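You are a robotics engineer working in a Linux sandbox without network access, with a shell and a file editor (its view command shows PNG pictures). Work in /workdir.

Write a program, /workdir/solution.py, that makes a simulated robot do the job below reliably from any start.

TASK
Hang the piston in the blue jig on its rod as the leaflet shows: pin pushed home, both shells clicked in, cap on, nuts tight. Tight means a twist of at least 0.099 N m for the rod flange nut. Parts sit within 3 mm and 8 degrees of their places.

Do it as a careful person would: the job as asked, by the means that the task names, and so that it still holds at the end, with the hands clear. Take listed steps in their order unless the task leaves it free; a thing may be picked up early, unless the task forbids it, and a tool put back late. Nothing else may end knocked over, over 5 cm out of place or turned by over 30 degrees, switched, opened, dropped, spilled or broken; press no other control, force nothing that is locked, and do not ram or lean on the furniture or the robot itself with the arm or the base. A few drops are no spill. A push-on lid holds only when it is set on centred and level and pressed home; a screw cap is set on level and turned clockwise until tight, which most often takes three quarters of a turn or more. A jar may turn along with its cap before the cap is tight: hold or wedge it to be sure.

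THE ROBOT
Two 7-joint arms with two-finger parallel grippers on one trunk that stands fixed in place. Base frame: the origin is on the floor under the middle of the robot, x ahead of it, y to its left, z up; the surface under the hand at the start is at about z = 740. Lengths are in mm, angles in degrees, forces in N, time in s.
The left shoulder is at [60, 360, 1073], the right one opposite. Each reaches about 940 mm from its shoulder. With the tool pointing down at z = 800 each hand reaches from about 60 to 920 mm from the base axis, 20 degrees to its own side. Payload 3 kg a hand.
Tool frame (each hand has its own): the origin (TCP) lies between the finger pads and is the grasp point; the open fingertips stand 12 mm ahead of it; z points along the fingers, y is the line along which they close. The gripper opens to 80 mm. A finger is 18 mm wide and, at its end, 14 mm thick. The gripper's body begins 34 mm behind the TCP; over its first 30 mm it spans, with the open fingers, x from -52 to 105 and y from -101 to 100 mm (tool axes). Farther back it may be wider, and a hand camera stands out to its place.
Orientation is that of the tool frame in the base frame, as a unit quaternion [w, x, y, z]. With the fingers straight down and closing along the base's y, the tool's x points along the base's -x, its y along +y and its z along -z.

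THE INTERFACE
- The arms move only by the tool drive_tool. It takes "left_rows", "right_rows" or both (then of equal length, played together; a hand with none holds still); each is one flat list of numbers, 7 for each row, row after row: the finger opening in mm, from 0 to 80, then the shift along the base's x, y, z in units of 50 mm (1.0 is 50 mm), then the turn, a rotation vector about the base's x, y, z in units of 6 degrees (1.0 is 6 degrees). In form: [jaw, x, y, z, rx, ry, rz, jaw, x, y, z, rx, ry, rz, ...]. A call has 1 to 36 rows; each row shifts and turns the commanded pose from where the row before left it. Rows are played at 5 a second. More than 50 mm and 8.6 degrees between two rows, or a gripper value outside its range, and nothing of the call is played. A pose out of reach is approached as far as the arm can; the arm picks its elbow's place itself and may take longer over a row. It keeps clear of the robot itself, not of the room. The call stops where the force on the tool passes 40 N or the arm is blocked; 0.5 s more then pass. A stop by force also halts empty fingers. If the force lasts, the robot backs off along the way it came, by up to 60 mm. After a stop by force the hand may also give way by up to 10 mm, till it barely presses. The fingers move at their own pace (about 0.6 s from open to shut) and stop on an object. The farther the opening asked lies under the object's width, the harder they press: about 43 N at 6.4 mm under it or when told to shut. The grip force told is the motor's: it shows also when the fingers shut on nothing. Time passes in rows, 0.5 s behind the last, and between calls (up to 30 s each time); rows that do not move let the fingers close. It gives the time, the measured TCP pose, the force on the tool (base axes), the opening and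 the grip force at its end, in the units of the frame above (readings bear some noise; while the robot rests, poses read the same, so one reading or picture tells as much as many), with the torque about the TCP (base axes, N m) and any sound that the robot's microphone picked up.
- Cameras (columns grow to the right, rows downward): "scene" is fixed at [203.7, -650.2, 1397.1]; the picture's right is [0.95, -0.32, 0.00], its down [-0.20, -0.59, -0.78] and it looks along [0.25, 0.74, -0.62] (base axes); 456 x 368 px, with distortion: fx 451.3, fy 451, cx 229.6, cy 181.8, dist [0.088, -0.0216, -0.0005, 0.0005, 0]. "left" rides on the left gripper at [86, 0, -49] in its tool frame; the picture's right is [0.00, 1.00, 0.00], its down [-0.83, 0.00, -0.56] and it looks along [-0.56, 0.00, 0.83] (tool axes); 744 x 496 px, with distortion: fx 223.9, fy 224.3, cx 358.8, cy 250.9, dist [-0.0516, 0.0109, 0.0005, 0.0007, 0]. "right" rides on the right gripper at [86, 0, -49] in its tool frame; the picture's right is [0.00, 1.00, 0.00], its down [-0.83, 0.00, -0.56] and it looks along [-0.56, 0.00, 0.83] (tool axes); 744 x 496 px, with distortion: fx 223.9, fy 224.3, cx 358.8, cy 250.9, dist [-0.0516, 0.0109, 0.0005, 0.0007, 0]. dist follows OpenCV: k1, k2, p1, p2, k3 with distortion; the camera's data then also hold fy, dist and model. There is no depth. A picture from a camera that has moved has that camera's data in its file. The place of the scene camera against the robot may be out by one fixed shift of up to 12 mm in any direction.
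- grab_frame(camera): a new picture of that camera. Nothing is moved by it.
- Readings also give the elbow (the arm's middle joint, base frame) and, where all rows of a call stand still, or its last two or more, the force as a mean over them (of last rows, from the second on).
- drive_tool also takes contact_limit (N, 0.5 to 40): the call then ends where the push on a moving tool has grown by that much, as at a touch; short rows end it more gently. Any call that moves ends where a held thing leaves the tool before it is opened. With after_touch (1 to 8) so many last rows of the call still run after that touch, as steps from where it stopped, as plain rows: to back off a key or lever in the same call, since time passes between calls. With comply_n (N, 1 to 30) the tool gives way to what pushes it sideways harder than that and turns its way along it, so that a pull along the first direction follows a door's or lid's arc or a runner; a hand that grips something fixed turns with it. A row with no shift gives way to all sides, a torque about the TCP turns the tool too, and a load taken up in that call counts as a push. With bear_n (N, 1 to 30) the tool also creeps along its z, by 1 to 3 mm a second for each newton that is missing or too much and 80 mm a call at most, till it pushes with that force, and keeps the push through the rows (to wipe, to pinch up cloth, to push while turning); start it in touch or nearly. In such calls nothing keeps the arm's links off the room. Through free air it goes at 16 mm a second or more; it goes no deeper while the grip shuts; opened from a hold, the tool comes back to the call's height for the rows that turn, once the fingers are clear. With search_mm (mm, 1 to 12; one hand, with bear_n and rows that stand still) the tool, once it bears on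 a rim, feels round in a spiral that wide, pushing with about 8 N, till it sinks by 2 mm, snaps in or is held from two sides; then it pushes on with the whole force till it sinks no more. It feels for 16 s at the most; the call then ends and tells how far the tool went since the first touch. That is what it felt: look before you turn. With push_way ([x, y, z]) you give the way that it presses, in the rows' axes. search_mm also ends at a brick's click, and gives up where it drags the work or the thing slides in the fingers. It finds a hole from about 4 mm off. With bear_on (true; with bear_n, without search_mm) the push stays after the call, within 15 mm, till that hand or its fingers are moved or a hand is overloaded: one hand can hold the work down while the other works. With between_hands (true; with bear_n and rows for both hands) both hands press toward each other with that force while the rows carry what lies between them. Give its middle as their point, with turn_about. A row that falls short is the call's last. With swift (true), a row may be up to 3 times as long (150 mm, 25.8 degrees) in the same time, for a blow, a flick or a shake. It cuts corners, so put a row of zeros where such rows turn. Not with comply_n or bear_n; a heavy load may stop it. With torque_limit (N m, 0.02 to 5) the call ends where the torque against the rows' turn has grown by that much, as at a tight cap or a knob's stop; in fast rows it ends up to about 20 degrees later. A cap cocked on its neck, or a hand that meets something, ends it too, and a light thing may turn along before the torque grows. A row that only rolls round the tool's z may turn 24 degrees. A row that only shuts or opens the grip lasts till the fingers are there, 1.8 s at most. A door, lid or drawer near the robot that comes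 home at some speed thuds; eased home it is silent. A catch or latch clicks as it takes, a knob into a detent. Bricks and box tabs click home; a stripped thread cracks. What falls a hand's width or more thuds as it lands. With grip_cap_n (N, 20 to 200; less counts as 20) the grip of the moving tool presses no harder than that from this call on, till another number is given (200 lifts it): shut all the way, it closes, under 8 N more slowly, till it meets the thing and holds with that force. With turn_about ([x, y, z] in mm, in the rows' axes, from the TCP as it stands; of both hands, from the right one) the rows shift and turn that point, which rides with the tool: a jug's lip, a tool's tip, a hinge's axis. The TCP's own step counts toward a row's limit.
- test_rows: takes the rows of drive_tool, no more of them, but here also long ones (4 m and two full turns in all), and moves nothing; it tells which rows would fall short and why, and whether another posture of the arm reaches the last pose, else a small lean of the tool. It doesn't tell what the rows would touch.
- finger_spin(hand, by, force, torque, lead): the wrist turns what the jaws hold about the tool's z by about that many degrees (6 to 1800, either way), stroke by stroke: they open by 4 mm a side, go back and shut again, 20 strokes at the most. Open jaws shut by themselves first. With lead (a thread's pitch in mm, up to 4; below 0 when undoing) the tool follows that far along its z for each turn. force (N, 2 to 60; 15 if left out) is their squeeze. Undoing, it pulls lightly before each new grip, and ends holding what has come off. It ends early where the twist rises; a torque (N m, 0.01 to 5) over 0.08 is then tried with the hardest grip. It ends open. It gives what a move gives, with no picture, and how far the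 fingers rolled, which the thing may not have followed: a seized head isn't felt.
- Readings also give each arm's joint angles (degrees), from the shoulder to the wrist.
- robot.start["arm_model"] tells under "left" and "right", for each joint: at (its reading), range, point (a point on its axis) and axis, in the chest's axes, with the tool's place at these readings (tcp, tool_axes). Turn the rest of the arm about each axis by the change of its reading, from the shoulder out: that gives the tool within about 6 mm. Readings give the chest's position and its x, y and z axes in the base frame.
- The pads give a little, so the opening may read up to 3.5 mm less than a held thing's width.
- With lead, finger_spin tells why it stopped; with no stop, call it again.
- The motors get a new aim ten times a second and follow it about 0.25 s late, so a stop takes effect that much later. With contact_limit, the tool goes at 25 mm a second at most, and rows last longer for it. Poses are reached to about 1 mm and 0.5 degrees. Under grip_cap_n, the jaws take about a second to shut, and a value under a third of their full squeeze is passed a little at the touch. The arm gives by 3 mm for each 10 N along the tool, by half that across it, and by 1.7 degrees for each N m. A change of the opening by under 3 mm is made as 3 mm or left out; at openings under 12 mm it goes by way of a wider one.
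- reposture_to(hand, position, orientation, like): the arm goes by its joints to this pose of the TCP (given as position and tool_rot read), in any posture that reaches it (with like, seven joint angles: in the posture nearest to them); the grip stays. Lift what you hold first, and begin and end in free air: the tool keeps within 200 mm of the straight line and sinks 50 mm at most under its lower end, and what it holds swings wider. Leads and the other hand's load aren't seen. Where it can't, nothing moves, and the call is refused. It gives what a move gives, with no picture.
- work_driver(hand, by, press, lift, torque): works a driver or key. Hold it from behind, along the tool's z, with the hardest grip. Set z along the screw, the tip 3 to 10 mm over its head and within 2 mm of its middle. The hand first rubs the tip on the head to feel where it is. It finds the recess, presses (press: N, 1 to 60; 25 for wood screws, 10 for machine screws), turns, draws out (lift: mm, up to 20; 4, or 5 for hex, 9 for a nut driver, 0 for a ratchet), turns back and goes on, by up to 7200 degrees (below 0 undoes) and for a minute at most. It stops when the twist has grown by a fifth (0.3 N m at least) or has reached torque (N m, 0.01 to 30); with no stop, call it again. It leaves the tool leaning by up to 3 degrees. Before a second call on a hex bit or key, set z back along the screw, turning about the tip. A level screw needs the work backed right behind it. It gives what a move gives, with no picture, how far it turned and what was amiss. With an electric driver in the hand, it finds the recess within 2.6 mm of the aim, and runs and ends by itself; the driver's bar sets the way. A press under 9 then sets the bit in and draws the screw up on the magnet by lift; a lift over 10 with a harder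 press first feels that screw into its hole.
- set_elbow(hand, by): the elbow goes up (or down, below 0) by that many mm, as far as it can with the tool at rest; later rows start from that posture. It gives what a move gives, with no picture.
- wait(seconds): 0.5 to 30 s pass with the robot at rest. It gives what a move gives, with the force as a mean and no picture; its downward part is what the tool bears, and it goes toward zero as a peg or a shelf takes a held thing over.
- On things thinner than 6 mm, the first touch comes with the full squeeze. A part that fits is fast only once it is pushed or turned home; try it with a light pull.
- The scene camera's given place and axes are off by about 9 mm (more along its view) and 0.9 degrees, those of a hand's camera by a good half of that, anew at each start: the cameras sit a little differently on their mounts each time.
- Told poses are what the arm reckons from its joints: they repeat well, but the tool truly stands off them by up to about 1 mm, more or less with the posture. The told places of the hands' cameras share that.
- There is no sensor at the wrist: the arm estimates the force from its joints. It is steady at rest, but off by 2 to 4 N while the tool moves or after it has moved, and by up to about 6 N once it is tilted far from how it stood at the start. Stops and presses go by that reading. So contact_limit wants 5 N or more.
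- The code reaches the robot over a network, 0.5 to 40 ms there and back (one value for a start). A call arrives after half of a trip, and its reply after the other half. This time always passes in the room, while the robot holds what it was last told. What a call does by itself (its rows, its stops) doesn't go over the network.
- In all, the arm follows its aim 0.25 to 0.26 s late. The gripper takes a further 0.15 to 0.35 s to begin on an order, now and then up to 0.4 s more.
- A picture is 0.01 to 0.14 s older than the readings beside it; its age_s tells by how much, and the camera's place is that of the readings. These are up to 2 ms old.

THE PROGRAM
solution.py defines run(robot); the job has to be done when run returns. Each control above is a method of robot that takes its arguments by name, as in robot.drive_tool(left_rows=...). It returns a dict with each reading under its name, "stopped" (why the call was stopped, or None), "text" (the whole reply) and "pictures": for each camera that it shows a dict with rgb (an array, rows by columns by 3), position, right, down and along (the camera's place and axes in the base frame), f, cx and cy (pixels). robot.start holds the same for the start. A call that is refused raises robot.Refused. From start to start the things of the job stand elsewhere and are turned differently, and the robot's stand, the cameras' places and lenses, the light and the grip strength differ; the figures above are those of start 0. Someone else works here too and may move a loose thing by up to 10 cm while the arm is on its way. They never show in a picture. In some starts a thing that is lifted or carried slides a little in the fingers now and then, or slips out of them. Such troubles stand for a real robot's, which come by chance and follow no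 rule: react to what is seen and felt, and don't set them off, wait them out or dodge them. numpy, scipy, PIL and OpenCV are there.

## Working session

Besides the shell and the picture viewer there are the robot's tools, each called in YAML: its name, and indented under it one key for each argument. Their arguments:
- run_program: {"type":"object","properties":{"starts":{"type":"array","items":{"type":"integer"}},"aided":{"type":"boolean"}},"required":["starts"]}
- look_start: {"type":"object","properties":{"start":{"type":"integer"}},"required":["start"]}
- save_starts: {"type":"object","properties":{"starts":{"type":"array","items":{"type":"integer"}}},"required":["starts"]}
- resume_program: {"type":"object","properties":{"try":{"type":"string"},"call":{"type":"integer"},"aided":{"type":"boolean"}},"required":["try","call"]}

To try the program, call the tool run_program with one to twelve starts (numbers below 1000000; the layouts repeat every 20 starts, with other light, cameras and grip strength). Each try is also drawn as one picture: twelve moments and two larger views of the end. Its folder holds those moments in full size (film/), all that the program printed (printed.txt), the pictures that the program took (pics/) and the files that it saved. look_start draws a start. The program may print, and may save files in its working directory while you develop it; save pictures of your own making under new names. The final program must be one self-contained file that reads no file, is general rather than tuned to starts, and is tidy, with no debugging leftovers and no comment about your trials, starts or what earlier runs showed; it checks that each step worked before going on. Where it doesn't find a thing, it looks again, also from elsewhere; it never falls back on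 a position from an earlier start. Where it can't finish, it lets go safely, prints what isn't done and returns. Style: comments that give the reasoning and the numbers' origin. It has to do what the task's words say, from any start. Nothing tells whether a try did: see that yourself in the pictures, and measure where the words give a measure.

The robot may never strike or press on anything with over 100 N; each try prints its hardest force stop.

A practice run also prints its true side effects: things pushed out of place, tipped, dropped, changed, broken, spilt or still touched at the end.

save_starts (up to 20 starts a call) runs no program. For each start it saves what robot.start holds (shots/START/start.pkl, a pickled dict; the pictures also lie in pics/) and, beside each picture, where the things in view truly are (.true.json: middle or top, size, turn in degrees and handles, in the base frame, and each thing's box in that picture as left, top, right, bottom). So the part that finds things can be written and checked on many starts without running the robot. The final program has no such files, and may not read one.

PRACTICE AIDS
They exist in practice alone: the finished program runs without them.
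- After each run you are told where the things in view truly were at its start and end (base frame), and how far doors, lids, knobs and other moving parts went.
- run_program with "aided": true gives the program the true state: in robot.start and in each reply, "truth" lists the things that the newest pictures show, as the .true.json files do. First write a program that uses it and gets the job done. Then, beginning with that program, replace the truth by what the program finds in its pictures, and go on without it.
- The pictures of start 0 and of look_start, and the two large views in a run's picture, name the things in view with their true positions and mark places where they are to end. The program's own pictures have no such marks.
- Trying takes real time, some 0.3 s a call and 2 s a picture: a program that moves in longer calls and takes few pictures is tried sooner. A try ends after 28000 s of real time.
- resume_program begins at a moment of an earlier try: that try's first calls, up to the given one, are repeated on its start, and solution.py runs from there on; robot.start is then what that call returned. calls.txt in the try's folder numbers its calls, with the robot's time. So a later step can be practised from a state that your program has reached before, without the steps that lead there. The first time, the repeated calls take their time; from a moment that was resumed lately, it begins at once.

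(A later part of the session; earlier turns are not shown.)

```bash
cd /workdir && cat src/g_arm.py src/h_hands.py
```

```text
# ---------------------------------------------------------------------------------------------
# One arm
# ---------------------------------------------------------------------------------------------

TOUCH = 8.0     # a touch: the force reading wanders by up to 6 N when the tool is tilted


class Arm:
    """Moves in absolute poses. `aim` follows the commanded pose, from which rows are counted."""

    def __init__(self, robot, side, readings):
        self.robot, self.side, self.readings = robot, side, readings
        self.sign = 1 if side == "left" else -1
        chest = pose(readings["chest position"], squared(np.array(readings["chest axes"]).T))
        self.chain = Chain(readings["arm_model"][side], chest)
        self.mount = Body(None, np.eye(4), (6, 6, 6, 0.7, 0.7, 0.7))
        self.tool_in_camera = inv(told_camera(readings["pictures"][side])) @ self.tool
        self.aim, self.jaw, self.parked = self.tool, 80.0, False
        self.part, self.held_width = None, 0.0
        self.way_out = None     # a free pose, while the hand is in among things
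        self.heard = ""

    @property
    def tool(self):
        w, *xyz = self.readings[self.side + "_tool_rot"]
        R = Rotation.from_quat([*xyz, w]).as_matrix()
        return pose(self.readings[self.side + "_position"], R)

    @property
    def joints(self):
        return np.array(self.readings[self.side + "_joint angles"], float)

    @property
    def width(self):
        return float(self.readings[self.side + "_width"])

    def call(self, control, **arguments):
        """Run one of the robot's controls, and return why it stopped ("" if it did not)."""
        try:
            reply = getattr(self.robot, control)(**arguments)
        except self.robot.Refused as refusal:
            return f"refused: {refusal}"
        self.readings.update(reply)
        self.heard += str(reply.get("heard", ""))
        stopped = reply["stopped"] or ""
        if self.part and ("left the tool" in stopped or self.width < self.held_width / 2):
            part, self.part, self.aim = self.part, None, self.tool
            part.lose(self.tool)
            raise Setback(f"the {part.name} slipped out of the fingers")
        return stopped

    def drive(self, row, count=1, **options):
        rows = [float(x) for x in (self.jaw, *row)] * count
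        return self.call("drive_tool", **{self.side + "_rows": rows}, **options)

    def look(self):
        picture = self.robot.grab_frame(camera=self.side)["pictures"][self.side]
        # The arm may still creep a little after a move; the picture's own data are the newest.
        return View(picture, told_camera(picture) @ self.tool_in_camera, self.width, self.mount)

    def set_jaw(self, opening):
        self.jaw = float(np.clip(opening, 0, 80))
        if abs(self.width - self.jaw) > 1.5:
            self.drive(np.zeros(6))

    def line(self, goal, step, **options):
        """Rows along the straight way to the goal; 8 degrees a row is just under the limit."""
        start = self.aim
        d, w = goal[:3, 3] - start[:3, 3], turn_of(goal @ inv(start))
        count = int(np.ceil(max(norm(d) / step, norm(w) / 8, 1)))
        self.aim = goal
        for done in range(0, count, 36):
            stopped = self.drive(np.r_[d / 50, w / 6] / count, min(36, count - done), **options)
            if "as much as was asked" in stopped:
                # After a touch the commanded pose lies on the line, as far along as the tool.
                share = np.clip((self.tool[:3, 3] - start[:3, 3]) @ d / (d @ d + 1e-6), 0, 1)
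                self.aim = pose(start[:3, 3] + share * d, turn(share * w) @ start[:3, :3])
                return True
            if stopped:
                self.aim = self.tool
                if "contact_limit" in options and "passed its limit" in stopped:
                    return True
                raise Setback(f"the {self.side} arm was stopped ({stopped[:80]})")
        return False

    def glide(self, goal):
        """Straight through free air. The arm lands within 1 mm; a wider miss is made good once."""
        for limit in (1.6, 4.0):
            self.line(goal, 25 if self.part else 40)
            if np.max(gap(self.tool, goal)) < limit:
                return
            self.aim = self.tool
        raise Setback(f"the {self.side} arm fell short")

    def creep(self, goal, force=TOUCH, step=4.0):
        """Slowly toward the goal; tell whether a touch of that force ended the move."""
        return self.line(goal, step, contact_limit=force)

    def swing(self, goal, posture):
        """By the joints; tell whether the robot found a way."""
        x, y, z, w = Rotation.from_matrix(goal[:3, :3]).as_quat().tolist()
        stopped = self.call("reposture_to", hand=self.side, position=goal[:3, 3].tolist(),
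                            orientation=[w, x, y, z], like=posture.tolist())
        there = not stopped and np.max(gap(self.tool, goal)) < 5
        self.aim = goal if there else self.tool
        return there

    def withdraw(self):
        if self.way_out is not None:
            goal, self.way_out = self.way_out, None
            self.glide(goal)

    def clearance(self, room, tools):
        """The least room that the hand and what it holds have at any of these poses."""
        least = min(room.for_hand(tools, self.width, self.width).min(),
                    hand_height(tools, self.width).min() - room.floor)
        if self.part:
            skin = apply(self.part.body.T, self.part.solid.skin[::3])
            least = min(least, room.for_balls(apply_all(tools, skin)).min())
        return least


# ---------------------------------------------------------------------------------------------
# Both arms among the things: getting about, looking, picking up and putting down
# ---------------------------------------------------------------------------------------------

UP = np.array([0, 0, STAND_OFF])
MARGIN = 18.0       # room kept on long moves, whose exact way is the robot's own choice

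Option = namedtuple("Option", "cost arm index tool posture")
# What is still to pay from each way of lying; and, for each arm, from each grip by fitting the
# part or by putting it down. `ready` tells of a pose on the bench whether that is the goal.
Route = namedtuple("Route", "to_go finals after ready")


def with_camera_at(point, yaw, tilt):
    """The tool pose that puts the camera there, the tool tilted forward by `tilt`."""
    return pose(point) @ rz(yaw) @ ry(tilt) @ DOWN @ shift(-86, 0, 49)


def raised(T, z):
    return shift(0, 0, max(z - T[2, 3], 0)) @ T


class Hands:
    def __init__(self, robot, scene):
        readings = dict(robot.start)
        self.arms = [Arm(robot, side, readings) for side in ("left", "right")]
        self.scene = scene
        self.chosen, self.failed = None, []     # options that led to a setback are shunned

    # ----- choosing among tool poses -----

    def efforts(self, arms, room, tools, shut, opened, way=UP):
        """For each arm, how hard it is to work at each pose (inf: impossible), and the postures.

        The hand needs room there, back along its z, along `way`, and up from the ends of both.
        """
        shut, opened = (np.broadcast_to(x, len(tools)) for x in (shut, opened))
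        clear = np.where(hand_height(tools, opened) - room.floor >= TIGHTEST, FAR, 0)
        back = tools @ shift(0, 0, -STAND_OFF)
        tests = [(tools, STAND_OFF), (pose(way / 2) @ tools, 0)] + [
            (shift(0, 0, h) @ end, 0) for end in (pose(way) @ tools, back)
            for h in (0, 30, 60, 100, 150)]
        for poses, swept in tests:
            i = np.flatnonzero(clear >= TIGHTEST)
            clear[i] = np.minimum(clear[i], room.for_hand(poses[i], shut[i], opened[i], swept))
        result = {}
        for arm in arms:
            cost, postures = np.full(len(tools), np.inf), np.zeros((len(tools), 7))
            # Far over on the other side an arm would meet the parked one.
            i = np.flatnonzero((clear >= TIGHTEST) & (arm.sign * tools[:, 1, 3] > -230))
            if len(i):
                q, strain = arm.chain.reach(tools[i])
                above, there = arm.chain.inverse(pose(UP) @ back[i], q, 12, ease=False)
                free = there & (room.for_balls(*arm.chain.balls(q)) > 10)
                strain = (2 * strain + arm.chain.strain(above)[0]) / 3
                cost[i], postures[i] = np.where(free, strain + 5 * np.exp(-clear[i] / 5), np.inf), q
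            for failure in self.failed:
                if failure.arm is arm:
                    cost += [3 * (np.max(gap(T, failure.tool)) < 10) for T in tools]
            result[arm] = cost, postures
        return result

    def easiest(self, room, tools, costs, shut, opened, way=UP):
        """The cheapest option, or None. `costs` has each pose's own cost for each arm."""
        shut, opened = (np.broadcast_to(x, len(tools)) for x in (shut, opened))
        costs = {arm: np.broadcast_to(cost, len(tools)) + 0.4 * arm.parked
                 for arm, cost in costs.items()}
        untried, best = np.min(list(costs.values()), 0), None
        untried[hand_height(tools, opened) - room.floor < TIGHTEST] = np.inf
        while untried.min() + 1 < (best.cost if best else np.inf):
            i = np.flatnonzero(untried < untried.min() + 2)
            untried[i] = np.inf
            for arm, (effort, postures) in self.efforts(costs, room, tools[i], shut[i], opened[i],
                                                        way).items():
                total = effort + costs[arm][i]
                k = total.argmin()
                if total[k] < (best.cost if best else np.inf):
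                    best = Option(total[k], arm, i[k], tools[i[k]], postures[k])
        return best

    def choose(self, purpose, *arguments):
        self.chosen = self.easiest(*arguments)
        if self.chosen is None:
            raise Setback(f"there is no room to {purpose}")
        return self.chosen

    # ----- getting about -----

    def hop(self, arm, goal, posture):
        """Go straight if the goal is near, else up, across by the joints, and down again."""
        room, start, chain = self.scene.room(), arm.aim, arm.chain
        levels = np.arange(min(start[2, 3], goal[2, 3]), 1220, 25)
        ups, overs = (np.array([raised(T, z) for z in levels]) for T in (start, goal))
        if posture is None:
            posture = chain.reach(goal[None])[0][0]
        q_ups, up = chain.inverse(ups, np.tile(arm.joints, (len(levels), 1)), 25, ease=False)
        q_overs, over = chain.inverse(overs, np.tile(posture, (len(levels), 1)), 25, ease=False)
        ends = arm.clearance(room, np.array([start, goal]))
        if (np.abs(q_overs[0] - arm.joints).max() < 35
                and arm.clearance(room, between(start, goal)) > min(8, ends - 1)):
            arm.glide(goal)
            return True
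        for k in np.flatnonzero(up & over):
            stops = chain.course(q_ups[k], q_overs[k])
            q = np.vstack([spaced(a, b, 4) for a, b in zip(stops, stops[1:])])
            if (room.for_balls(*chain.balls(q)).min() > 10
                    and arm.clearance(room, chain.forward(q)[0]) > MARGIN):
                if ups[k][2, 3] > start[2, 3]:
                    arm.glide(ups[k])
                tools = [*chain.forward(stops)[0][1:-1], overs[k]]
                if not all(arm.swing(tool, q) for tool, q in zip(tools, stops[1:])):
                    return False
                if overs[k][2, 3] > goal[2, 3]:
                    arm.glide(goal)
                return True
        return False

    def travel(self, arm, goal, posture=None):
        """Bring the arm to a free pose; the other one makes way."""
        for other in self.arms:
            if other is not arm:
                self.park(other)
        self.move(arm, goal, posture)
        arm.parked = False

    def move(self, arm, goal, posture=None):
        arm.parked = False
        neutral = shift(420, arm.sign * 200, 1080) @ DOWN
        if not (self.hop(arm, goal, posture)
                or self.hop(arm, neutral, None) and self.hop(arm, goal, posture)):
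            raise Setback(f"there is no clear way for the {arm.side} arm")

    def park(self, arm):
        if not arm.parked:
            self.move(arm, shift(280, arm.sign * 520, 1100) @ DOWN)
            arm.parked = True

    # ----- looking -----

    def inspect(self, arm, near, posture, point):
        """Come to the pose by way of one that sees the point from beside; look from both."""
        room = self.scene.room()
        asides = np.array([shift(0, 0, h) @ pose(point) @ rz(a) @ pose(-point) @ near
                           for h in (10, 35, 70) for a in (40, -40, 25, -25)])
        q, there = arm.chain.inverse(asides, np.tile(posture, (len(asides), 1)), 25, ease=False)
        there &= room.for_balls(*arm.chain.balls(q)) > 10
        stops = [(near, posture)]
        for aside, its_posture in zip(asides[there], q[there]):
            if arm.clearance(room, between(pose(4 * UP) @ aside, aside, 25)) > 10:
                stops.insert(0, (aside, its_posture))
                break
        views = []
        for stop in stops:
            self.travel(arm, *stop)
            views.append(arm.look())
        return views

    def survey(self):
        """Pictures of the whole work place, five with each hand, from over the tallest things."""
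        views = []
        for arm, dy in zip(self.arms, (0, -60)):    # more of the parts lie to the right
            arm.set_jaw(80)
            for x, y, z, yaw, tilt in ((-110, 50, 280, 0, 20), (-110, 200, 280, 0, 20),
                                       (20, 210, 280, -60, 20), (20, 70, 290, -110, 25),
                                       (-20, 110, 280, -30, 0)):
                point = self.scene.beside_jig(x, arm.sign * y + dy, z)
                self.travel(arm, with_camera_at(point, arm.sign * yaw, tilt))
                views.append(arm.look())
        return views

    def look_around(self, point):
        """Pictures of a place on the bench from three sides, as near as there is room for."""
        views, point = [], np.r_[point[:2], self.scene.floor + 10]
        for heading in (0, 75, -75):
            tools, costs = [], []
            for off, tilt, distance in product((0, -25, 25), (5, 25), (190, 250, 320)):
                aimed = with_camera_at(point, heading + off, tilt)
                along = aimed[:3, :3] @ (-0.56, 0, 0.83)
                tools.append(pose(-distance * along) @ aimed)
                costs.append(distance / 60 + abs(off) / 30)
            option = self.easiest(self.scene.room(), np.array(tools),
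                                  dict.fromkeys(self.arms, costs), 80, 80)
            if option:
                option.arm.set_jaw(80)
                self.travel(option.arm, option.tool, option.posture)
                views.append(option.arm.look())
        return views

    def find(self, part):
        """Look for a lost part: round where it was lost, and then all over the work place."""
        if part.body is None and part.last is not None:
            views = self.look_around(part.last)
            if views:
                self.scene.locate(part, views, part.last, (150, 150))
        if part.body is None:
            self.scene.take_stock(self.survey())
        if part.body is None:
            self.scene.decoys.clear()
            raise Setback(f"the {part.name} was not found")

    def confirm(self, part, views):
        """Find the part again in near pictures; someone may have moved it by up to 100 mm."""
        body, middle = part.body, part.middle
        if not any(self.scene.locate(part, views, middle, (half, half)) for half in (25, 130)):
            self.scene.decoys.append(body)
            part.lose()
            raise Setback(f"the {part.name} is no longer where it was seen")

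    def check_grip(self, arm, view):
        """Fit the held part anew: it can slide and turn between the pads, but not across them."""
        slides = [(x, 0, z, 0, 0, 0) for r in (3.5, 7) for x, z in arc(r, 0, 135, 4)]
        body = refit(arm.part.body, [view], self.scene.bodies(arm.part.body),
                     [*slides, (0, 0, 0, 0, 10, 0)])
        if body.score > DOUBTFUL:
            arm.part.body = body

    # ----- picking up and putting down -----

    def best_grip(self, part, T, route, stay=None):
        """The cheapest way to take the part from the pose T; better still near the pose `stay`."""
        kind = part.kind
        tools = T @ kind.grips
        costs = {arm: MOVE + kind.cost + np.minimum(route.finals[arm], route.after)
                 for arm in self.arms}
        if stay:
            costs[stay.arm] -= [1.5 * (np.max(gap(tool, stay.tool)) < 15) for tool in tools]
        return self.easiest(self.scene.room(part.body), tools, costs,
                            kind.width, kind.width + kind.slack)

    def approach(self, part, route):
        """Stand off the part, ready to grip it. Near pictures may call for another grip."""
        if self.best_grip(part, part.body.T, route) is None:
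            self.confirm(part, self.look_around(part.middle))
        before = None
        for _ in range(4):
            option = self.chosen = self.best_grip(part, part.body.T, route, before)
            if option is None:
                break
            option.arm.set_jaw(part.kind.width[option.index] + part.kind.slack)
            if before and before.arm is option.arm and np.max(gap(option.tool, before.tool)) < 15:
                return option
            before, stand_off = option, option.tool @ shift(0, 0, -STAND_OFF)
            self.confirm(part, self.inspect(option.arm, stand_off, option.posture, part.middle))
        raise Setback(f"there is no room to grip the {part.name}")

    def pick(self, part, option):
        arm, width = option.arm, part.kind.width[option.index]
        arm.way_out = option.tool @ shift(0, 0, -STAND_OFF)
        arm.glide(arm.way_out)
        arm.creep(option.tool)
        if gap(arm.tool, option.tool)[0] > 3:
            raise Setback(f"the fingers met something on their way to the {part.name}")
        arm.set_jaw(0)
        # The pads give, so the opening may read up to 3.5 mm less than the part's width.
        if not max(width - 4, 0.4) < arm.width < width + 2.5:
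            arm.set_jaw(width + part.kind.slack)
            raise Setback(f"the fingers missed the {part.name}")
        # The closing pads have centred and squared the part; the rest of the miss stays.
        grip = part.kind.grips[option.index]
        miss = inv(arm.tool) @ part.body.T @ grip
        held = shift(miss[0, 3], 0, miss[2, 3]) @ ry(turn_of(miss)[1]) @ inv(grip)
        part.body = Body(part.solid, held, (2, 0.3, 2, 0.3, 5, 0.3), pivot=grip[:3, 3], held=True)
        arm.part, arm.held_width, arm.heard = part, arm.width, ""
        arm.way_out = pose(UP) @ arm.aim
        arm.withdraw()

    def spots(self, part, near):
        """Free places on the bench, the roomy and near ones first."""
        # The bench's edges run 245 mm before the jig and 305 mm to its left.
        grid = np.array([self.scene.beside_jig(x, y) for x in range(-170, 111, 20)
                         for y in range(-290, 216, 20)])
        points = self.scene.room().points
        free = cKDTree(points[:, :2]).query(grid[:, :2])[0]
        free -= norm(part.solid.a - part.solid.middle).max()
        cost = norm((grid - near)[:, :2]) / 150 + 4 * np.exp(-free / 35)
        cost[free < 15] = np.inf
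        while np.isfinite(cost.min()):
            spot = grid[cost.argmin()]
            cost[norm(grid - spot) < 55] = np.inf
            yield spot

    def plan_drop(self, arm, route):
        """Where and how to let the held part go, so that it can be taken well from there."""
        part, room, best = arm.part, self.scene.room(), None
        opened = arm.width + LET_GO
        ways = [(route.to_go[k] + cost, T @ twin, rest, height)
                for k, rest in enumerate(part.kind.rests) for T, height, cost in rest.drops
                for twin in part.kind.twins]
        over_bench = hand_height(np.array([way[1] for way in ways]) @ inv(part.body.T), opened)
        # A part that has slid in the fingers may have to be let go a little over the bench.
        lifts = np.maximum(TIGHTEST + 0.1 - over_bench, 0)
        costs = np.array([way[0] for way in ways]) + 4 * np.maximum(lifts - 2, 0)
        for way in np.argsort(costs)[:4]:
            _, T, rest, height = ways[way]
            for count, spot in enumerate(islice(self.spots(part, arm.tool[:3, 3]), 10)):
                if best and best[0] < costs[way] + 4 + 0.7 * count:
                    break
                places = np.array([pose(spot) @ rz(yaw) for yaw in range(0, 360, 20)])
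                poses = places @ shift(0, 0, lifts[way]) @ T
                tools = poses @ inv(part.body.T)
                effort, postures = self.efforts([arm], room, tools, arm.width, opened)[arm]
                for k in np.argsort(effort)[:min(5, np.isfinite(effort).sum())]:
                    lies = places[k] @ rest.T
                    then = None if route.ready(lies) else self.best_grip(part, lies, route)
                    total = effort[k] + 0.3 * count + costs[way] - ways[way][0] + (
                        0 if route.ready(lies) else then.cost if then else 100)
                    if not best or total < best[0]:
                        option = Option(total, arm, k, tools[k], postures[k])
                        best = total, option, poses[k], part.lying(lies, rest.prior), height
        if not best:
            raise Setback(f"there is no room to put the {part.name} down")
        return best[1:]

    def put_down(self, arm):
        part = arm.part
        self.chosen, drop, lying, height = self.plan_drop(arm, part.route)
        self.travel(arm, pose(UP) @ self.chosen.tool, self.chosen.posture)
        self.check_grip(arm, arm.look())
        goal = drop @ inv(part.body.T)
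        arm.way_out = pose(UP) @ goal
        arm.glide(pose(UP * 0.6) @ goal)
        # A part that is to stand on the bench is taken 4 mm on, slowly, till it is felt to.
        if not arm.creep(shift(0, 0, 0 if height else 4) @ goal) and not height:
            arm.creep(shift(0, 0, -4) @ goal, step=1)
        self.let_go(arm, lying)

    def let_go(self, arm, body):
        arm.part.body, arm.part = body, None
        arm.set_jaw(arm.width + LET_GO)
        arm.way_out = arm.aim @ shift(0, 0, -STAND_OFF)
        arm.withdraw()

    def fetch(self, part, route, done):
        """Shift and turn the part till `done` says so, or an arm holds it by a grip to fit it."""
        part.route = route
        for _ in range(8):
            self.find(part)
            if done():
                return None
            option = self.approach(part, route)
            if done():
                return None
            self.pick(part, option)
            if route.finals[option.arm][option.index] < route.after[option.index]:
                return option.arm
            self.put_down(option.arm)
        raise Setback(f"the {part.name} would not lie as it should")

    def recover(self):
        """Get the hands free and empty after a setback."""
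        if self.chosen:
            self.failed.append(self.chosen)
        for arm in self.arms:
            arm.withdraw()
            if arm.part:
                self.put_down(arm)
```

```bash
cd /workdir && cat src/i_job.py; cat dev/mock.py dev/wrap.py dev/mk.sh
```

```text
# ---------------------------------------------------------------------------------------------
# The job
# ---------------------------------------------------------------------------------------------

TRIES = 12          # for each step
PITCH = 1.25        # of the studs' M8 thread
BIG_END = shift(0, 0, ROD_LENGTH)
RING = np.vstack([circle(1.3, n=6), circle(2.5, n=10)])     # the holes take a miss of about 1 mm


class Seat:
    """A part's place: its pose T in the frame of a host, and the way out of it from there.

    Along that way the part meets a rim at `rim` if it is off centre; it is fed in down to
    `stop`, and is in from `enough`. From the rim it is tried again at the shifts `tries`.
    """

    def __init__(self, host, T, rim, stop, enough, way=(0, 0, 1), tries=RING):
        self.host, self.T, self.rim, self.stop, self.enough = host, T, rim, stop, enough
        self.own_way, self.free = np.array(way, float), rim + 12
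        across = np.eye(3)[self.own_way == 0]
        self.tries = np.vstack([(0, 0), *tries]) @ across

    @property
    def way(self):
        return (self.host.T @ self.T)[:3, :3] @ self.own_way

    def at(self, distance):
        return pose(self.way * distance) @ self.host.T @ self.T

    def holds(self, part):
        if part.body is None or part.body.held:
            return False
        off = inv(self.at(0)) @ part.body.T
        out = off[:3, 3] @ self.own_way
        upright = np.max(part.kind.twins[:, :3, :3] @ self.own_way @ off[:3, :3].T @ self.own_way)
        return norm(off[:3, 3] - out * self.own_way) < 4 and out < self.enough + 2 and upright > 0.9


class Job:
    def __init__(self, robot):
        self.rod, self.cap = Part("rod", ROD_KIND), Part("cap", CAP_KIND)
        self.pin = Part("pin", PIN_KIND)
        self.copper = Part("copper shell", SHELL_KIND, copper=True)
        self.silver = Part("silver shell", SHELL_KIND, copper=False)
        self.nuts = [Part("first nut", NUT_KIND), Part("second nut", NUT_KIND)]
        # Large parts are looked for first, since their edges would mislead the search for small.
        self.scene = Scene([self.rod, self.cap, self.pin, self.copper, self.silver, *self.nuts])
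        self.hands = Hands(robot, self.scene)
        self.steps = [
            ("find the jig and the parts", self.look_over),
            ("stand the rod in the piston", self.fit_rod),
            ("push the pin home", self.fit_pin),
            ("click the copper shell into the rod", self.fit_copper),
            ("click the silver shell into the cap", self.fit_silver),
            ("put the cap on", self.fit_cap),
            ("tighten the first nut", lambda: self.fit_nut(self.nuts[0], -STUD_Y)),
            ("turn the piston square again", self.square_up),
            ("tighten the second nut", lambda: self.fit_nut(self.nuts[1], STUD_Y)),
            ("turn the piston square again", self.square_up),
            ("take the hands clear", self.stand_back),
        ]

    def run(self):
        for k, (_, step) in enumerate(self.steps):
            if not self.attempt(step):
                self.attempt(self.stand_back)
                print("Not done:", "; ".join(name for name, _ in self.steps[k:-1]) or "hands clear")
                return
        print("Done: pin home, both shells clicked in, cap on, both nuts tight.")

    def attempt(self, step):
        self.hands.failed.clear()
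        for tried in range(TRIES):
            try:
                if tried:
                    self.hands.recover()
                step()
                return True
            except Setback as setback:
                print(f"Setback: {setback}")
        return False

    # ----- what all parts have in common -----

    def route_to(self, part, seat):
        """What it costs to reach the seat with each grip and arm, and so from each way of lying."""
        kind, finals = part.kind, {}
        i = np.flatnonzero(kind.final)
        efforts = self.hands.efforts(
            self.hands.arms, self.scene.room(part.body), seat.at(max(seat.stop, 0)) @ kind.grips[i],
            kind.width[i], kind.width[i] + LET_GO, seat.way * (seat.free - max(seat.stop, 0)))
        for arm, (effort, _) in efforts.items():
            costs = np.full(len(kind.grips), np.inf)
            costs[i] = effort
            finals[arm] = kind.any_twin(costs)
        to_go, after = kind.route(np.min(list(finals.values()), 0))
        if not np.isfinite(to_go).any():
            self.hands.failed.clear()
            raise Setback(f"there is no room to fit the {part.name}")
        return Route(to_go, finals, after, lambda T: False)

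    def sight(self, host, views):
        """Fit the host anew, from the posture in which the hand will work on it."""
        found = refit(host, views, self.scene.bodies(host), [(0, 0, 0, 0, 0, 5)])
        if found.score < DOUBTFUL:
            if host is self.cap.body:
                self.cap.lose()
            raise Setback("the work is not as it was left")
        host.T = found.T

    def bring(self, part, seat):
        """Bring the part into its seat. Returns the arm that holds it (None if it lay there)."""
        hands = self.hands
        part.seat = seat
        if seat.holds(part):
            return None
        arm = hands.fetch(part, self.route_to(part, seat), lambda: seat.holds(part))
        if arm is None:
            return None
        twins, lowest = part.kind.twins, max(seat.stop, 0)
        option = hands.choose(f"fit the {part.name}", self.scene.room(),
                              seat.at(lowest) @ twins @ inv(part.body.T), {arm: 0}, arm.width,
                              arm.width + LET_GO, seat.way * (seat.free - lowest))

        def tool_at(distance):
            return seat.at(distance) @ twins[option.index] @ inv(part.body.T)

        def is_in():
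            return (arm.tool[:3, 3] - tool_at(0)[:3, 3]) @ seat.way < seat.enough

        views = hands.inspect(arm, tool_at(seat.free), option.posture, seat.at(seat.rim)[:3, 3])
        hands.check_grip(arm, views[-1])
        self.sight(seat.host, views)
        arm.way_out = tool_at(seat.free)
        arm.glide(arm.way_out)
        for aside in seat.tries @ seat.at(0)[:3, :3].T:
            arm.creep(pose(aside) @ tool_at(seat.rim + 3))
            # The arm stops 0.25 s late: slowly over the rim, lest the part turn in the fingers.
            if not arm.creep(pose(aside) @ tool_at(max(seat.rim - 5, seat.stop)), 6, step=1):
                arm.creep(pose(aside) @ tool_at(seat.stop), step=2.5)
            if is_in():
                return arm
        raise Setback(f"the {part.name} would not go in")

    def place(self, part, seat):
        """Bring the part into its seat and leave it there."""
        arm = self.bring(part, seat)
        if arm:
            self.hands.let_go(arm, Body(part.solid, seat.at(0), SEATED, seat.at(0)))
        return arm

    def bear_on(self, purpose, host, tools, opening, way, without=None):
        """Bring an empty hand, seeing the host on the way, to `way` off one of these tool poses.

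        The poses are in the host's frame. Returns the arm and its pose, in the base frame.
        """
        option = self.hands.choose(purpose, self.scene.room(without), host.T @ np.array(tools),
                                   dict.fromkeys(self.hands.arms, 0), opening, opening, way)
        arm = option.arm
        arm.set_jaw(opening)
        self.sight(host, self.hands.inspect(arm, pose(way) @ option.tool, option.posture,
                                            option.tool[:3, 3]))
        goal = host.T @ tools[option.index]
        arm.way_out = pose(way) @ goal
        arm.glide(arm.way_out)
        return arm, goal

    # ----- the steps -----

    def look_over(self):
        scene, hands = self.scene, self.hands
        for arm in hands.arms:
            arm.glide(raised(arm.aim, scene.floor + 70))
            arm.set_jaw(80)
            arm.mount.T = mount_from_pads(arm.look())
        for arm, y in zip(hands.arms * 2, (80, -80, 280, -280)):
            hands.travel(arm, with_camera_at((520, y, 1170), 0, 20))
            if scene.find_jig(arm.look()):
                views = hands.survey()
                if scene.calibrate(views):
                    scene.take_stock(views)
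                    return
        raise Setback("the jig was not found")

    def fit_rod(self):
        # The small end comes to stand on the piston's floor, its bore 0.5 mm under the piston's.
        piston = self.scene.fixed["piston"]
        arm = self.place(self.rod, Seat(piston, shift(0, 0, -0.5), rim=29, stop=-4, enough=2.5,
                                        tries=[(x, 0) for x in (1.5, -1.5, 3, -3, 4.5, -4.5)]))
        rod = Body(ROD, piston.T, (1, 1, 0.3, 0.3, 0.3, 2), piston.T, BIG_END[:3, 3])
        if arm:
            rod = refit(rod, [arm.look()], self.scene.bodies(self.rod.body))
            if rod.score < DOUBTFUL:
                self.rod.lose()
                raise Setback("the rod does not stand in the piston")
        self.scene.loose.remove(self.rod)
        self.scene.fixed["rod"] = rod

    def fit_pin(self):
        # The fingers can carry the pin to 21 mm from home, where it is well into the small end.
        piston = self.scene.fixed["piston"]
        seat = Seat(piston, np.eye(4), rim=58, stop=21, enough=25, way=(-1, 0, 0))
        if self.place(self.pin, seat):
            self.pin.body.T = seat.at(seat.stop)
        # Home is 2 mm inside the boss. The edge of one finger's tip fits into the bore.
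        opening, short = 28, 5
        tools = [shift(-PIN_LENGTH / 2 - short, 0, 0) @ ry(lean) @ TIP_EDGE
                 @ shift(0, side * (opening / 2 + 6.5), 0)
                 for lean in (153, 148) for side in (1, -1)]
        arm, goal = self.bear_on("push the pin", piston, tools, opening, seat.way * 35,
                                 self.pin.body)
        for force in (12, 25):
            arm.creep(pose(-seat.way * (short + 6)) @ goal, force, step=2)
            left = (arm.tool[:3, 3] - goal[:3, 3]) @ seat.way + short
            if left < 1.5:
                break
        arm.withdraw()
        if left > 2.5:
            raise Setback("the pin sticks")
        self.scene.loose.remove(self.pin)

    def press_tools(self, T):
        """Shut fingertips 4 mm over a shell's hollow: upright, or tilted to pass under the studs.

        They meet the shell with their corners, 8.75 mm (upright) or 13.6 mm to each side.
        """
        upright = [shift(0, 0, 12.2 - 14.4) @ rz(side) @ DOWN for side in (90, -90)]
        tilted = [rz(side) @ shift(0, 0, -11.2) @ ry(-135) @ TIP_EDGE @ rz(camera)
                  for side in (0, 180) for camera in (0, 180)]
        return T @ np.array(upright + tilted)

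    def shell_seat(self, host, T, rim):
        # The shell is let go 7.5 mm high, with the fingertips just over the joint face.
        return Seat(host, T, rim, stop=7.5, enough=11.5, tries=circle(1.5, n=4))

    def click_in(self, shell, seat):
        placer = self.place(shell, seat)
        arm, goal = self.bear_on(f"press the {shell.name}", seat.host, self.press_tools(seat.T), 0,
                                 UP, shell.body)
        arm.heard = placer.heard if placer else ""
        for force in (12, 22, 30, 38):
            if "snap" not in arm.heard:
                arm.creep(shift(0, 0, -22) @ goal, force, step=2)
        arm.withdraw()
        if "snap" not in arm.heard:
            shell.lose()
            raise Setback(f"the {shell.name} did not click")
        self.scene.loose.remove(shell)

    def fit_copper(self):
        rod = self.scene.fixed["rod"]
        self.click_in(self.copper, self.shell_seat(rod, BIG_END, rim=STUD_LENGTH + 10))
        rod.solid = rod.solid.joined(SHELL, BIG_END[:3, 3])

    def fit_silver(self):
        cap, hands = self.cap, self.hands

        def ready(T):
            """The cap lies bore up on the bench, with room to lay the shell in and to press it."""
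            if T[2, 2] > -0.995 or T[2, 3] > self.scene.floor + CAP_HEIGHT + 2:
                return False
            room = self.scene.room(cap.body, self.silver.body)
            laying = shift(0, 0, 7.5) @ T @ rx(180) @ SHELL_KIND.grips[:4]
            options = [hands.easiest(room, tools, dict.fromkeys(hands.arms, 0), 0, 30)
                       for tools in (laying, self.press_tools(T @ rx(180)))]
            return all(option and option.cost < 4.5 for option in options)

        to_go, after = CAP_KIND.route(np.inf, home=BORE_UP)
        never = dict.fromkeys(hands.arms, np.full(len(after), np.inf))
        hands.fetch(cap, Route(to_go, never, after, ready), lambda: ready(cap.body.T))
        self.click_in(self.silver, self.shell_seat(cap.body, rx(180), rim=SADDLE))
        cap.solid = cap.body.solid = CAP.joined(shell_solid(-1))

    def fit_cap(self):
        rod = self.scene.fixed["rod"]
        self.place(self.cap, Seat(rod, BIG_END, rim=STUD_LENGTH, stop=-4, enough=2.5))
        self.scene.loose.remove(self.cap)
        rod.solid = rod.solid.joined(self.cap.solid, BIG_END[:3, 3])

    def fit_nut(self, nut, y):
        # The nut slips 3.5 mm over the stud's end, 7 mm over the cap, before the thread takes.
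        rod = self.scene.fixed["rod"]
        T = BIG_END @ shift(0, y, CAP_HEIGHT)
        seat = Seat(rod, T, rim=STUD_LENGTH - CAP_HEIGHT, stop=3, enough=8.8)
        arm = self.bring(nut, seat)
        if arm:
            nut.body, arm.part = Body(NUT, arm.tool @ nut.body.T, SEATED, seat.at(0)), None
        else:
            height = (inv(seat.at(0)) @ nut.body.T)[2, 3]
            tools = T @ shift(0, 0, height) @ NUT_KIND.grips[NUT_KIND.final]
            arm, goal = self.bear_on("turn the nut", rod, tools, 24, UP / 2, nut.body)
            arm.creep(goal)
        grip = inv(nut.body.T) @ arm.tool
        for torque in (0.125, 0.125, 0.11, 0.105):
            stopped = arm.call("finger_spin", hand=arm.side, by=1440, torque=torque, lead=PITCH)
            arm.aim, arm.jaw = arm.tool, arm.width
            nut.body.T = arm.tool @ inv(grip)
            if stopped:
                break
        height = (inv(seat.at(0)) @ nut.body.T)[2, 3]
        arm.set_jaw(24)
        arm.way_out = pose(UP) @ arm.aim
        arm.withdraw()
        if "torque asked for" not in stopped or height > 3:
            nut.lose()
            raise Setback(f"the {nut.name} is not tight ({stopped})")
        self.scene.loose.remove(nut)
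        rod.solid = rod.solid.joined(NUT, T[:3, 3])

    def square_up(self):
        """Tightening turns the work till the rod meets the posts. Flat pads turn it back."""
        rod, jig = self.scene.fixed["rod"], self.scene.fixed["jig"]
        tools = [BIG_END @ shift(0, 0, CAP_HEIGHT + 3) @ rz(side) @ DOWN for side in (90, -90)]
        arm, goal = self.bear_on("turn the piston back", rod, tools, 40, UP)
        back = rz(-turn_of(inv(jig.T) @ rod.T)[2])
        goal = pose(goal[:3, 3], back @ goal)
        if arm.creep(goal):
            raise Setback("the fingers met the cap")
        arm.set_jaw(0)
        arm.set_jaw(40)
        arm.withdraw()
        rod.T = rod.T @ back

    def stand_back(self):
        self.hands.recover()
        for arm in self.hands.arms:
            self.hands.park(arm)


def run(robot):
    Job(robot).run()
# mock.py STARTS [seed] [slip prob]: planning only, perfect vision, kinematic robot
import sys,os
src=open('/workdir/dev/common.py').read(); exec(src)
import io,contextlib,traceback
st0=pickle.load(open('/workdir/shots/0/start.pkl','rb'))
rng=np.random.default_rng(int(sys.argv[2]) if len(sys.argv)>2 else 0); SLIP=float(sys.argv[3]) if len(sys.argv)>3 else 0
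V=int(os.environ.get('V',0)); L=[]; S={}
def log(*a):
    L.append(' '.join(str(x) for x in a))
    if V: print(L[-1],file=sys.stderr)
def tl(T): return '%s t%.0f y%.0f'%(T[:3,3].round().astype(int).tolist(),angle(T[:3,2],(0,0,-1)),np.degrees(np.arctan2(-T[1,0],-T[0,0])))
class Rob:
    Refused=KeyError
    def __init__(s): s.start=dict(st0)
def setarm(a,T,q,w=None):
    x,y,z,ww=Rotation.from_matrix(T[:3,:3]).as_quat(); r=a.readings; h=a.side
    r[h+'_position']=T[:3,3].tolist(); r[h+'_tool_rot']=[ww,x,y,z]; r[h+'_joint angles']=q
    if w is not None: r[h+'_width']=w
def call(a,control,**k):
    S['calls']+=1; T=a.tool; q=a.joints; stop=''
    if control=='reposture_to':
        w,*v=k['orientation']; T=pose(k['position'],Rotation.from_quat([*v,w]).as_matrix()); q,ok=a.chain.inverse(T[None],np.array([k['like']]),20,ease=False); q=q[0]
        if not ok[0]: log('REPOSTURE unreachable',tl(T)); return 'refused'
        setarm(a,T,q)
    elif control=='finger_spin':
        setarm(a,shift(0,0,-3)@T,q,20); return 'the torque asked for'
    else:
        rows=np.reshape(k[a.side+'_rows'],(-1,7)); d=rows[:,1:4].sum(0)*50; w=rows[:,4:].sum(0)*6
        G=pose(T[:3,3]+d,turn(w)@T[:3,:3])
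        if norm(d)+norm(w)>0:
            for P in between(T,G,40,10):
                q,ok=a.chain.inverse(P[None],q[None],10); q=q[0]
            if not ok[0]: log('SHORT',a.side,tl(G),q.round()); G=a.chain.forward(q[None])[0][0]
            S['worst']=max(S['worst'],a.chain.strain(q[None])[0][0])
        jaw=rows[0,0]; setarm(a,G,q,max(jaw,S['grip']) if jaw==0 else jaw)
        if jaw>0 and S.get('shut'): S['grip']=0
        S['shut']=jaw==0
        if k.get('contact_limit',0)>20: a.heard+='snap'
        if a.part and 'contact_limit' not in k and d[2]>30 and rng.random()<SLIP:
            part,a.part,a.aim=a.part,None,a.tool; part.lose(a.tool); setarm(a,G,q,0); S['grip']=0; raise Setback('slip '+part.name)
    return stop
Arm.call=call
Arm.look=lambda a:None
_pick=Hands.pick
def pick(h,p,o):
    S['grip']=p.kind.width[o.index]; S['shut']=0; S['picks'].append(p.name[0]+o.arm.side[0]); log('PICK',p.name,o.arm.side,'grip',o.index//len(p.kind.twins),'cost %.1f'%o.cost,tl(o.tool)); _pick(h,p,o)
Hands.pick=pick
_ch=Hands.choose
def choose(h,p,*a): o=_ch(h,p,*a); log('CHOSE',p,o.arm.side,o.index,'cost %.1f'%o.cost,tl(o.tool),o.posture.round()); return o
Hands.choose=choose
_bg=Hands.best_grip
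def bg(h,p,T,r,stay=None):
    o=_bg(h,p,T,r,stay)
    if V and T is p.body.T:
        log(' best',p.name,(p.middle-h.scene.beside_jig(0,0)).round(),o and '%s %d %.1f %s'%(o.arm.side,o.index,o.cost,tl(o.tool)))
        if not o:
            k=p.kind; tools=T@k.grips; room=h.scene.room(p.body); hh=hand_height(tools,k.width+k.slack)-740; i=np.flatnonzero(hh>0)[:12]
            log('  height',hh[i].round(1),'clear',room.for_hand(tools[i],k.width[i],k.width[i]+k.slack).round(1),'strain',[a.chain.reach(tools[i])[1].round(1) for a in h.arms],'after',r.after[i])
    return o
Hands.best_grip=bg
_hop=Hands.hop
def hop(h,a,g,q):
    r=_hop(h,a,g,q)
    if not r: log('HOPFAIL',a.side,tl(a.aim),a.joints.round(),'->',tl(g),None if q is None else q.round())
    return r
Hands.hop=hop
Hands.check_grip=lambda *a:None
def refit(b,*a): b.score=.6; return b
def dropped(sc,part,at):
    for k in range(200):
        rest=part.kind.rests[rng.integers(len(part.kind.rests))]
        T=shift(*(np.r_[at[:2]+rng.normal(0,8+k,2),740]))@rz(rng.uniform(0,360))@rest.T
        P=apply(T,part.solid.skin); r=sc.room()
        inside=any(p.contains(apply(inv(b.T),P)[:,:2]).any() for b in sc.fixed.values() for p in b.solid.prisms if p.floor)
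        if not inside and r.tree.query(P)[0].min()>4: return part.lying(T,rest.prior)
def locate(sc,part,views,centre,half):
    if part.body is None: part.body=dropped(sc,part,part.last); log('lies',part.name,part.middle.round(),part.body.T[2,:3].round(1))
    return True
Scene.locate=locate
LAY=json.load(open('/workdir/dev/layouts.json'))
def look_over(j):
    sc=j.scene; t=LAY[str(S['start']%20)]; P=shift(*t['piston'],740); sc.floor=740.
    sc.fixed={'jig':Body(JIG,P),'piston':Body(PISTON,P@shift(0,0,43)),'neighbour':Body(NEIGHBOUR,P),'tray':Body(TRAY,P@shift(30,-430,0)),
      'leaflet':Body(LEAFLET,shift(*t['leaflet'][:2],740)@rz(t['leaflet'][2])@shift(-98,0,0)),'board':Body(BOARD,shift(*t['board'][:2],740)@rz(t['board'][2]))}
    for p in sc.loose:
        if p.kind is PIN_KIND: T=sc.fixed['board'].T@PIN_ON_BOARD
        else:
            x,y,a=t[p.name]; T=shift(x,y,740)@rz(a if p.kind is ROD_KIND and not len(sys.argv)>2 else rng.uniform(0,360))@p.kind.rests[0].T
        p.body=p.lying(T,FLAT)
    for a in j.hands.arms: a.glide(raised(a.aim,1080))
    j.hands.travel(j.hands.arms[0],with_camera_at((520,80,1170),0,20)); j.hands.survey()
Job.look_over=look_over
for s in eval(sys.argv[1]):
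    L.clear(); S.update(start=s,calls=0,grip=0,picks=[],worst=0); t0=time.time(); out=io.StringIO()
    try:
        with contextlib.redirect_stdout(sys.stderr if V else out): j=Job(Rob()); TRIES=6+10*bool(SLIP); j.run()
    except Exception: out.write(traceback.format_exc()[-600:])
    msgs=[l for l in out.getvalue().splitlines() if 'slip' not in l]; cnt={m:msgs.count(m) for m in msgs}
    print(s,'calls',S['calls'],'%.0fs'%(time.time()-t0),' '.join(S['picks']),'worst %.1f'%S['worst'],'|',' | '.join('%dx %s'%(c,m[:70]) for m,c in cnt.items() if not m.startswith('Done')),flush=True)
    for l in [l for l in L if l.startswith(('HOPFAIL','SHORT','REPOST'))][:3]: print('     ',l)


# ======== dev logging (not part of the final program) ========
import pickle, time, functools, traceback
np.set_printoptions(suppress=True, precision=1, linewidth=200)
_LOG = open('log.txt', 'w'); _S = {'call': 0, 'truth': {}, 'depth': 0, 'n': 0, 't': 0}
def log(*a): print(' ' * _S['depth'] + ' '.join(str(x) for x in a), file=_LOG, flush=True)
def _p(T): return '%s' % T[:3, 3].round(1).tolist()
def _tilt(T): return 'tilt %.0f yaw %.0f' % (angle(T[:3, 2], (0, 0, -1)), np.degrees(np.arctan2(-T[1, 0], -T[0, 0])))
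_NAMES = {'rod': 'connecting rod', 'cap': 'rod cap', 'pin': 'wrist pin', 'copper shell': 'copper bearing shell', 'silver shell': 'silver bearing shell', 'first nut': 'nut', 'second nut': 'nut', 'piston': 'piston'}
def _true(name, p):
    c = [t for t in _S['truth'] if t['name'].endswith(_NAMES[name])]
    if not c: return ''
    t = min(c, key=lambda t: norm(np.array(t['centre']) - p))
    return 'TRUE-est %s tilt %s yaw %s' % ((np.array(t['centre']) - p).round(1).tolist(), t['tilt'], t['yaw'])
def _mid(b): return (b.solid.skin.min(0) + b.solid.skin.max(0)) / 2
def _wrap(cls, name, after=None, before=None):
    f = getattr(cls, name)
    @functools.wraps(f)
    def g(*a, **k):
        if before: log(before(*a, **k))
        _S['depth'] += bool(before); t = time.process_time()
        try: r = f(*a, **k)
        finally: _S['depth'] -= bool(before)
        if after:
            x = after(r, *a, **k); dt = time.process_time() - t
            if x: log(x, '(cpu %.0fs)' % dt if dt > 2 else '')
        return r
    setattr(cls, name, g)
_call = Arm.call
def _call2(self, control, **k):
    _S['call'] += 1; err = ''
    try: err = x = _call(self, control, **k); err = x * x.startswith('refused'); return x
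    except Setback as e: err = 'SETBACK ' + str(e); raise
    finally:
        r = self.readings; h = self.side
        opt = {a: b for a, b in k.items() if not a.endswith('_rows') and a not in ('hand', 'position', 'orientation', 'like', 'push_way')}
        extra = {a: r.pop(a) for a in list(r) if not a.startswith(('left', 'right', 'chest', 'text', 'pictures', 'stopped', 'truth', 'time', 'stops so', 'arm_model'))}
        log('#%d t%.0f %s %s%s' % (_S['call'], r['time'], h[0], control[:5], opt or ''), _p(self.tool), 'w', self.width, 'F', r[h + '_wrist_force'], 'J', self.joints.round().astype(int).tolist(),
            ('like %s' % np.round(k['like']).astype(int).tolist()) if 'like' in k and np.abs(self.joints - k['like']).max() > 5 else '', (r['stopped'] or '')[:(50 if 'as much as' in (r['stopped'] or '') else 300)], extra or '', err)
Arm.call = _call2
class _Robot:
    def __init__(s, r): s.r = r; s.start = r.start; s.Refused = r.Refused
    def __getattr__(s, n): return getattr(s.r, n)
    def grab_frame(s, **k):
        x = s.r.grab_frame(**k); _S['call'] += 1; _S['truth'] = x.get('truth', []); _S['pic'] = x['pictures'][k['camera']]; return x
_look = Arm.look
def _look2(self):
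    v = _look(self); _S['n'] += 1; v.n = _S['n']
    cv2.imwrite('v%03d.jpg' % v.n, _S['pic']['rgb'][:, :, ::-1], [1, 98, cv2.IMWRITE_JPEG_SAMPLING_FACTOR, cv2.IMWRITE_JPEG_SAMPLING_FACTOR_444])
    pickle.dump(dict(pic={k: x for k, x in _S['pic'].items() if k != 'rgb'}, tool=v.tool, opening=v.opening, mount=self.mount.T, side=self.side, truth=_S['truth']), open('v%03d.pkl' % v.n, 'wb'))
    log('view', v.n); return v
Arm.look = _look2
def _dump(tag, views, bodies, scene):
    names = {id(b): n for n, b in scene.fixed.items()}; names.update({id(p.body): p.name for p in scene.loose})
    def pack(b): return (names.get(id(b), '?'), b.T, b.held, [(p.axis, p.lo, p.hi, p.loops, p.drawn, p.floor) for p in b.solid.prisms], b.solid.lines, b.prior, b.frame, b.pivot)
    pickle.dump(dict(views=[v.n for v in views], bodies=[pack(b) for b in bodies if b], others=[pack(b) for b in scene.bodies(*bodies)]), open('s%03d_%s.pkl' % (views[-1].n, tag.replace(' ', '_')), 'wb'))
def _located(r, self, part, views, centre, half):
    _dump('loc_' + part.name, views, [part.body], self)
    if not r: return 'locate %s half %s: NONE %s' % (part.name, half, _true(part.name, np.array(centre)))
    b = part.body; m = apply(b.T, _mid(b))
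    return 'locate %s half %s: %s up %s score %.2f %s %s' % (part.name, half, m.round(1).tolist(), b.T[2, :3].round(2).tolist(), b.score, 'LEAN' * bool(b.prior[2] == 5), _true(part.name, m))
_wrap(Scene, 'locate', _located)
_wrap(Scene, 'calibrate', lambda r, s, v: 'calibrate %s jig %s piston %s %.2f %.2f mounts %s' % (r, _p(s.fixed['jig'].T), _p(s.fixed['piston'].T), s.fixed['jig'].score, s.fixed['piston'].score, [x.mount.offset() for x in (v[0], v[-1])]))
_wrap(Scene, 'find_fixtures', lambda r, s, v: 'fixtures %s' % [(n, _p(b.T), round(b.score, 2)) for n, b in s.fixed.items() if n in ('leaflet', 'tray', 'board')])
_refit = refit
def refit(body, views, screens, nudges=()):
    b = _refit(body, views, screens, nudges); d = inv(body.T) @ b.T
    T = b.placed(views[-1]); nm = {id(PISTON): 'piston', id(ROD): 'rod', id(CAP): 'cap', id(PIN): 'pin', id(NUT): 'first nut'}.get(id(b.solid), 'rod' if len(b.solid.prisms) > 7 else 'cap' if len(b.solid.prisms) == 2 else 'copper shell')
    mid = {'rod': (0, 0, 68.5), 'piston': (0, 0, -4)}.get(nm, _mid(b)); m = apply(T, mid)
    if nm == 'copper shell': nm = min(('copper shell', 'silver shell'), key=lambda n: min([norm(np.array(t['centre']) - m) for t in _S['truth'] if t['name'].endswith(_NAMES[n])] + [999]))
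    log('refit', nm, 'held' * b.held, 'score %.2f' % b.score, 'moved', (apply(b.T, b.pivot) - apply(body.T, body.pivot)).round(1).tolist(), turn_of(b.T @ inv(body.T)).round(1).tolist(), 'at', m.round(1).tolist(), _true(nm, m))
    _dump('refit_' + nm + '_held' * b.held, views, [b, body], _S['scene']); return b
for _n in ('survey', 'look_around', 'recover'): _wrap(Hands, _n, before=lambda *a, n=_n: n.upper())
_wrap(Hands, 'pick', before=lambda s, p, o: 'PICK %s %s grip %d cost %.1f %s %s' % (p.name, o.arm.side, o.index // len(p.kind.twins), o.cost, _p(o.tool), _tilt(o.tool)))
_wrap(Hands, 'approach', before=lambda s, p, r: 'APPROACH %s to_go %s' % (p.name, r.to_go))
_wrap(Hands, 'put_down', before=lambda s, a: 'PUT DOWN %s' % a.part.name)
_wrap(Hands, 'plan_drop', lambda r, *a: 'drop cost %.1f at %s tool %s up %s' % (r[0].cost, _p(r[1]), _tilt(r[0].tool), r[2].T[2, :3].round(2).tolist()))
_wrap(Hands, 'choose', lambda r, s, p, *a: 'CHOSE to %s: %s #%d cost %.1f %s %s' % (p, r.arm.side, r.index, r.cost, _p(r.tool), _tilt(r.tool)))
_wrap(Hands, 'hop', lambda r, s, a, g, q: None if r else 'HOP FAILED to %s %s' % (_p(g), _tilt(g)))
for _n in ('look_over', 'fit_rod', 'fit_pin', 'fit_copper', 'fit_silver', 'fit_cap', 'fit_nut', 'square_up', 'stand_back'): _wrap(Job, _n, before=lambda *a, n=_n: '=== ' + n)
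_print = print
def print(*a, **k):
    _print(*a, **k)
    if 'file' not in k: log('PRINT', *a)
def run(robot):
    job = Job(_Robot(robot)); _S['scene'] = job.scene; t = time.process_time()
    if STEPS: job.steps = job.steps[:STEPS] + job.steps[-1:]
    try: job.run()
    except Exception: print(traceback.format_exc()[-700:])
    print('calls %d views %d time %.0f cpu %.0f' % (_S['call'], _S['n'], job.hands.arms[0].readings['time'], time.process_time() - t))
STEPS = 0
#!/bin/bash
# mk.sh [python lines to append]   -> dev build;  mk.sh final -> clean build
cd /workdir
if [ "$1" = final ]; then cat src/*.py > solution.py; else cat src/*.py dev/wrap.py > solution.py; printf "$1\n" >> solution.py; fi
python3 -c "import py_compile; py_compile.compile('solution.py',doraise=True)" && python3 -m pyflakes solution.py 2>/dev/null | head
```

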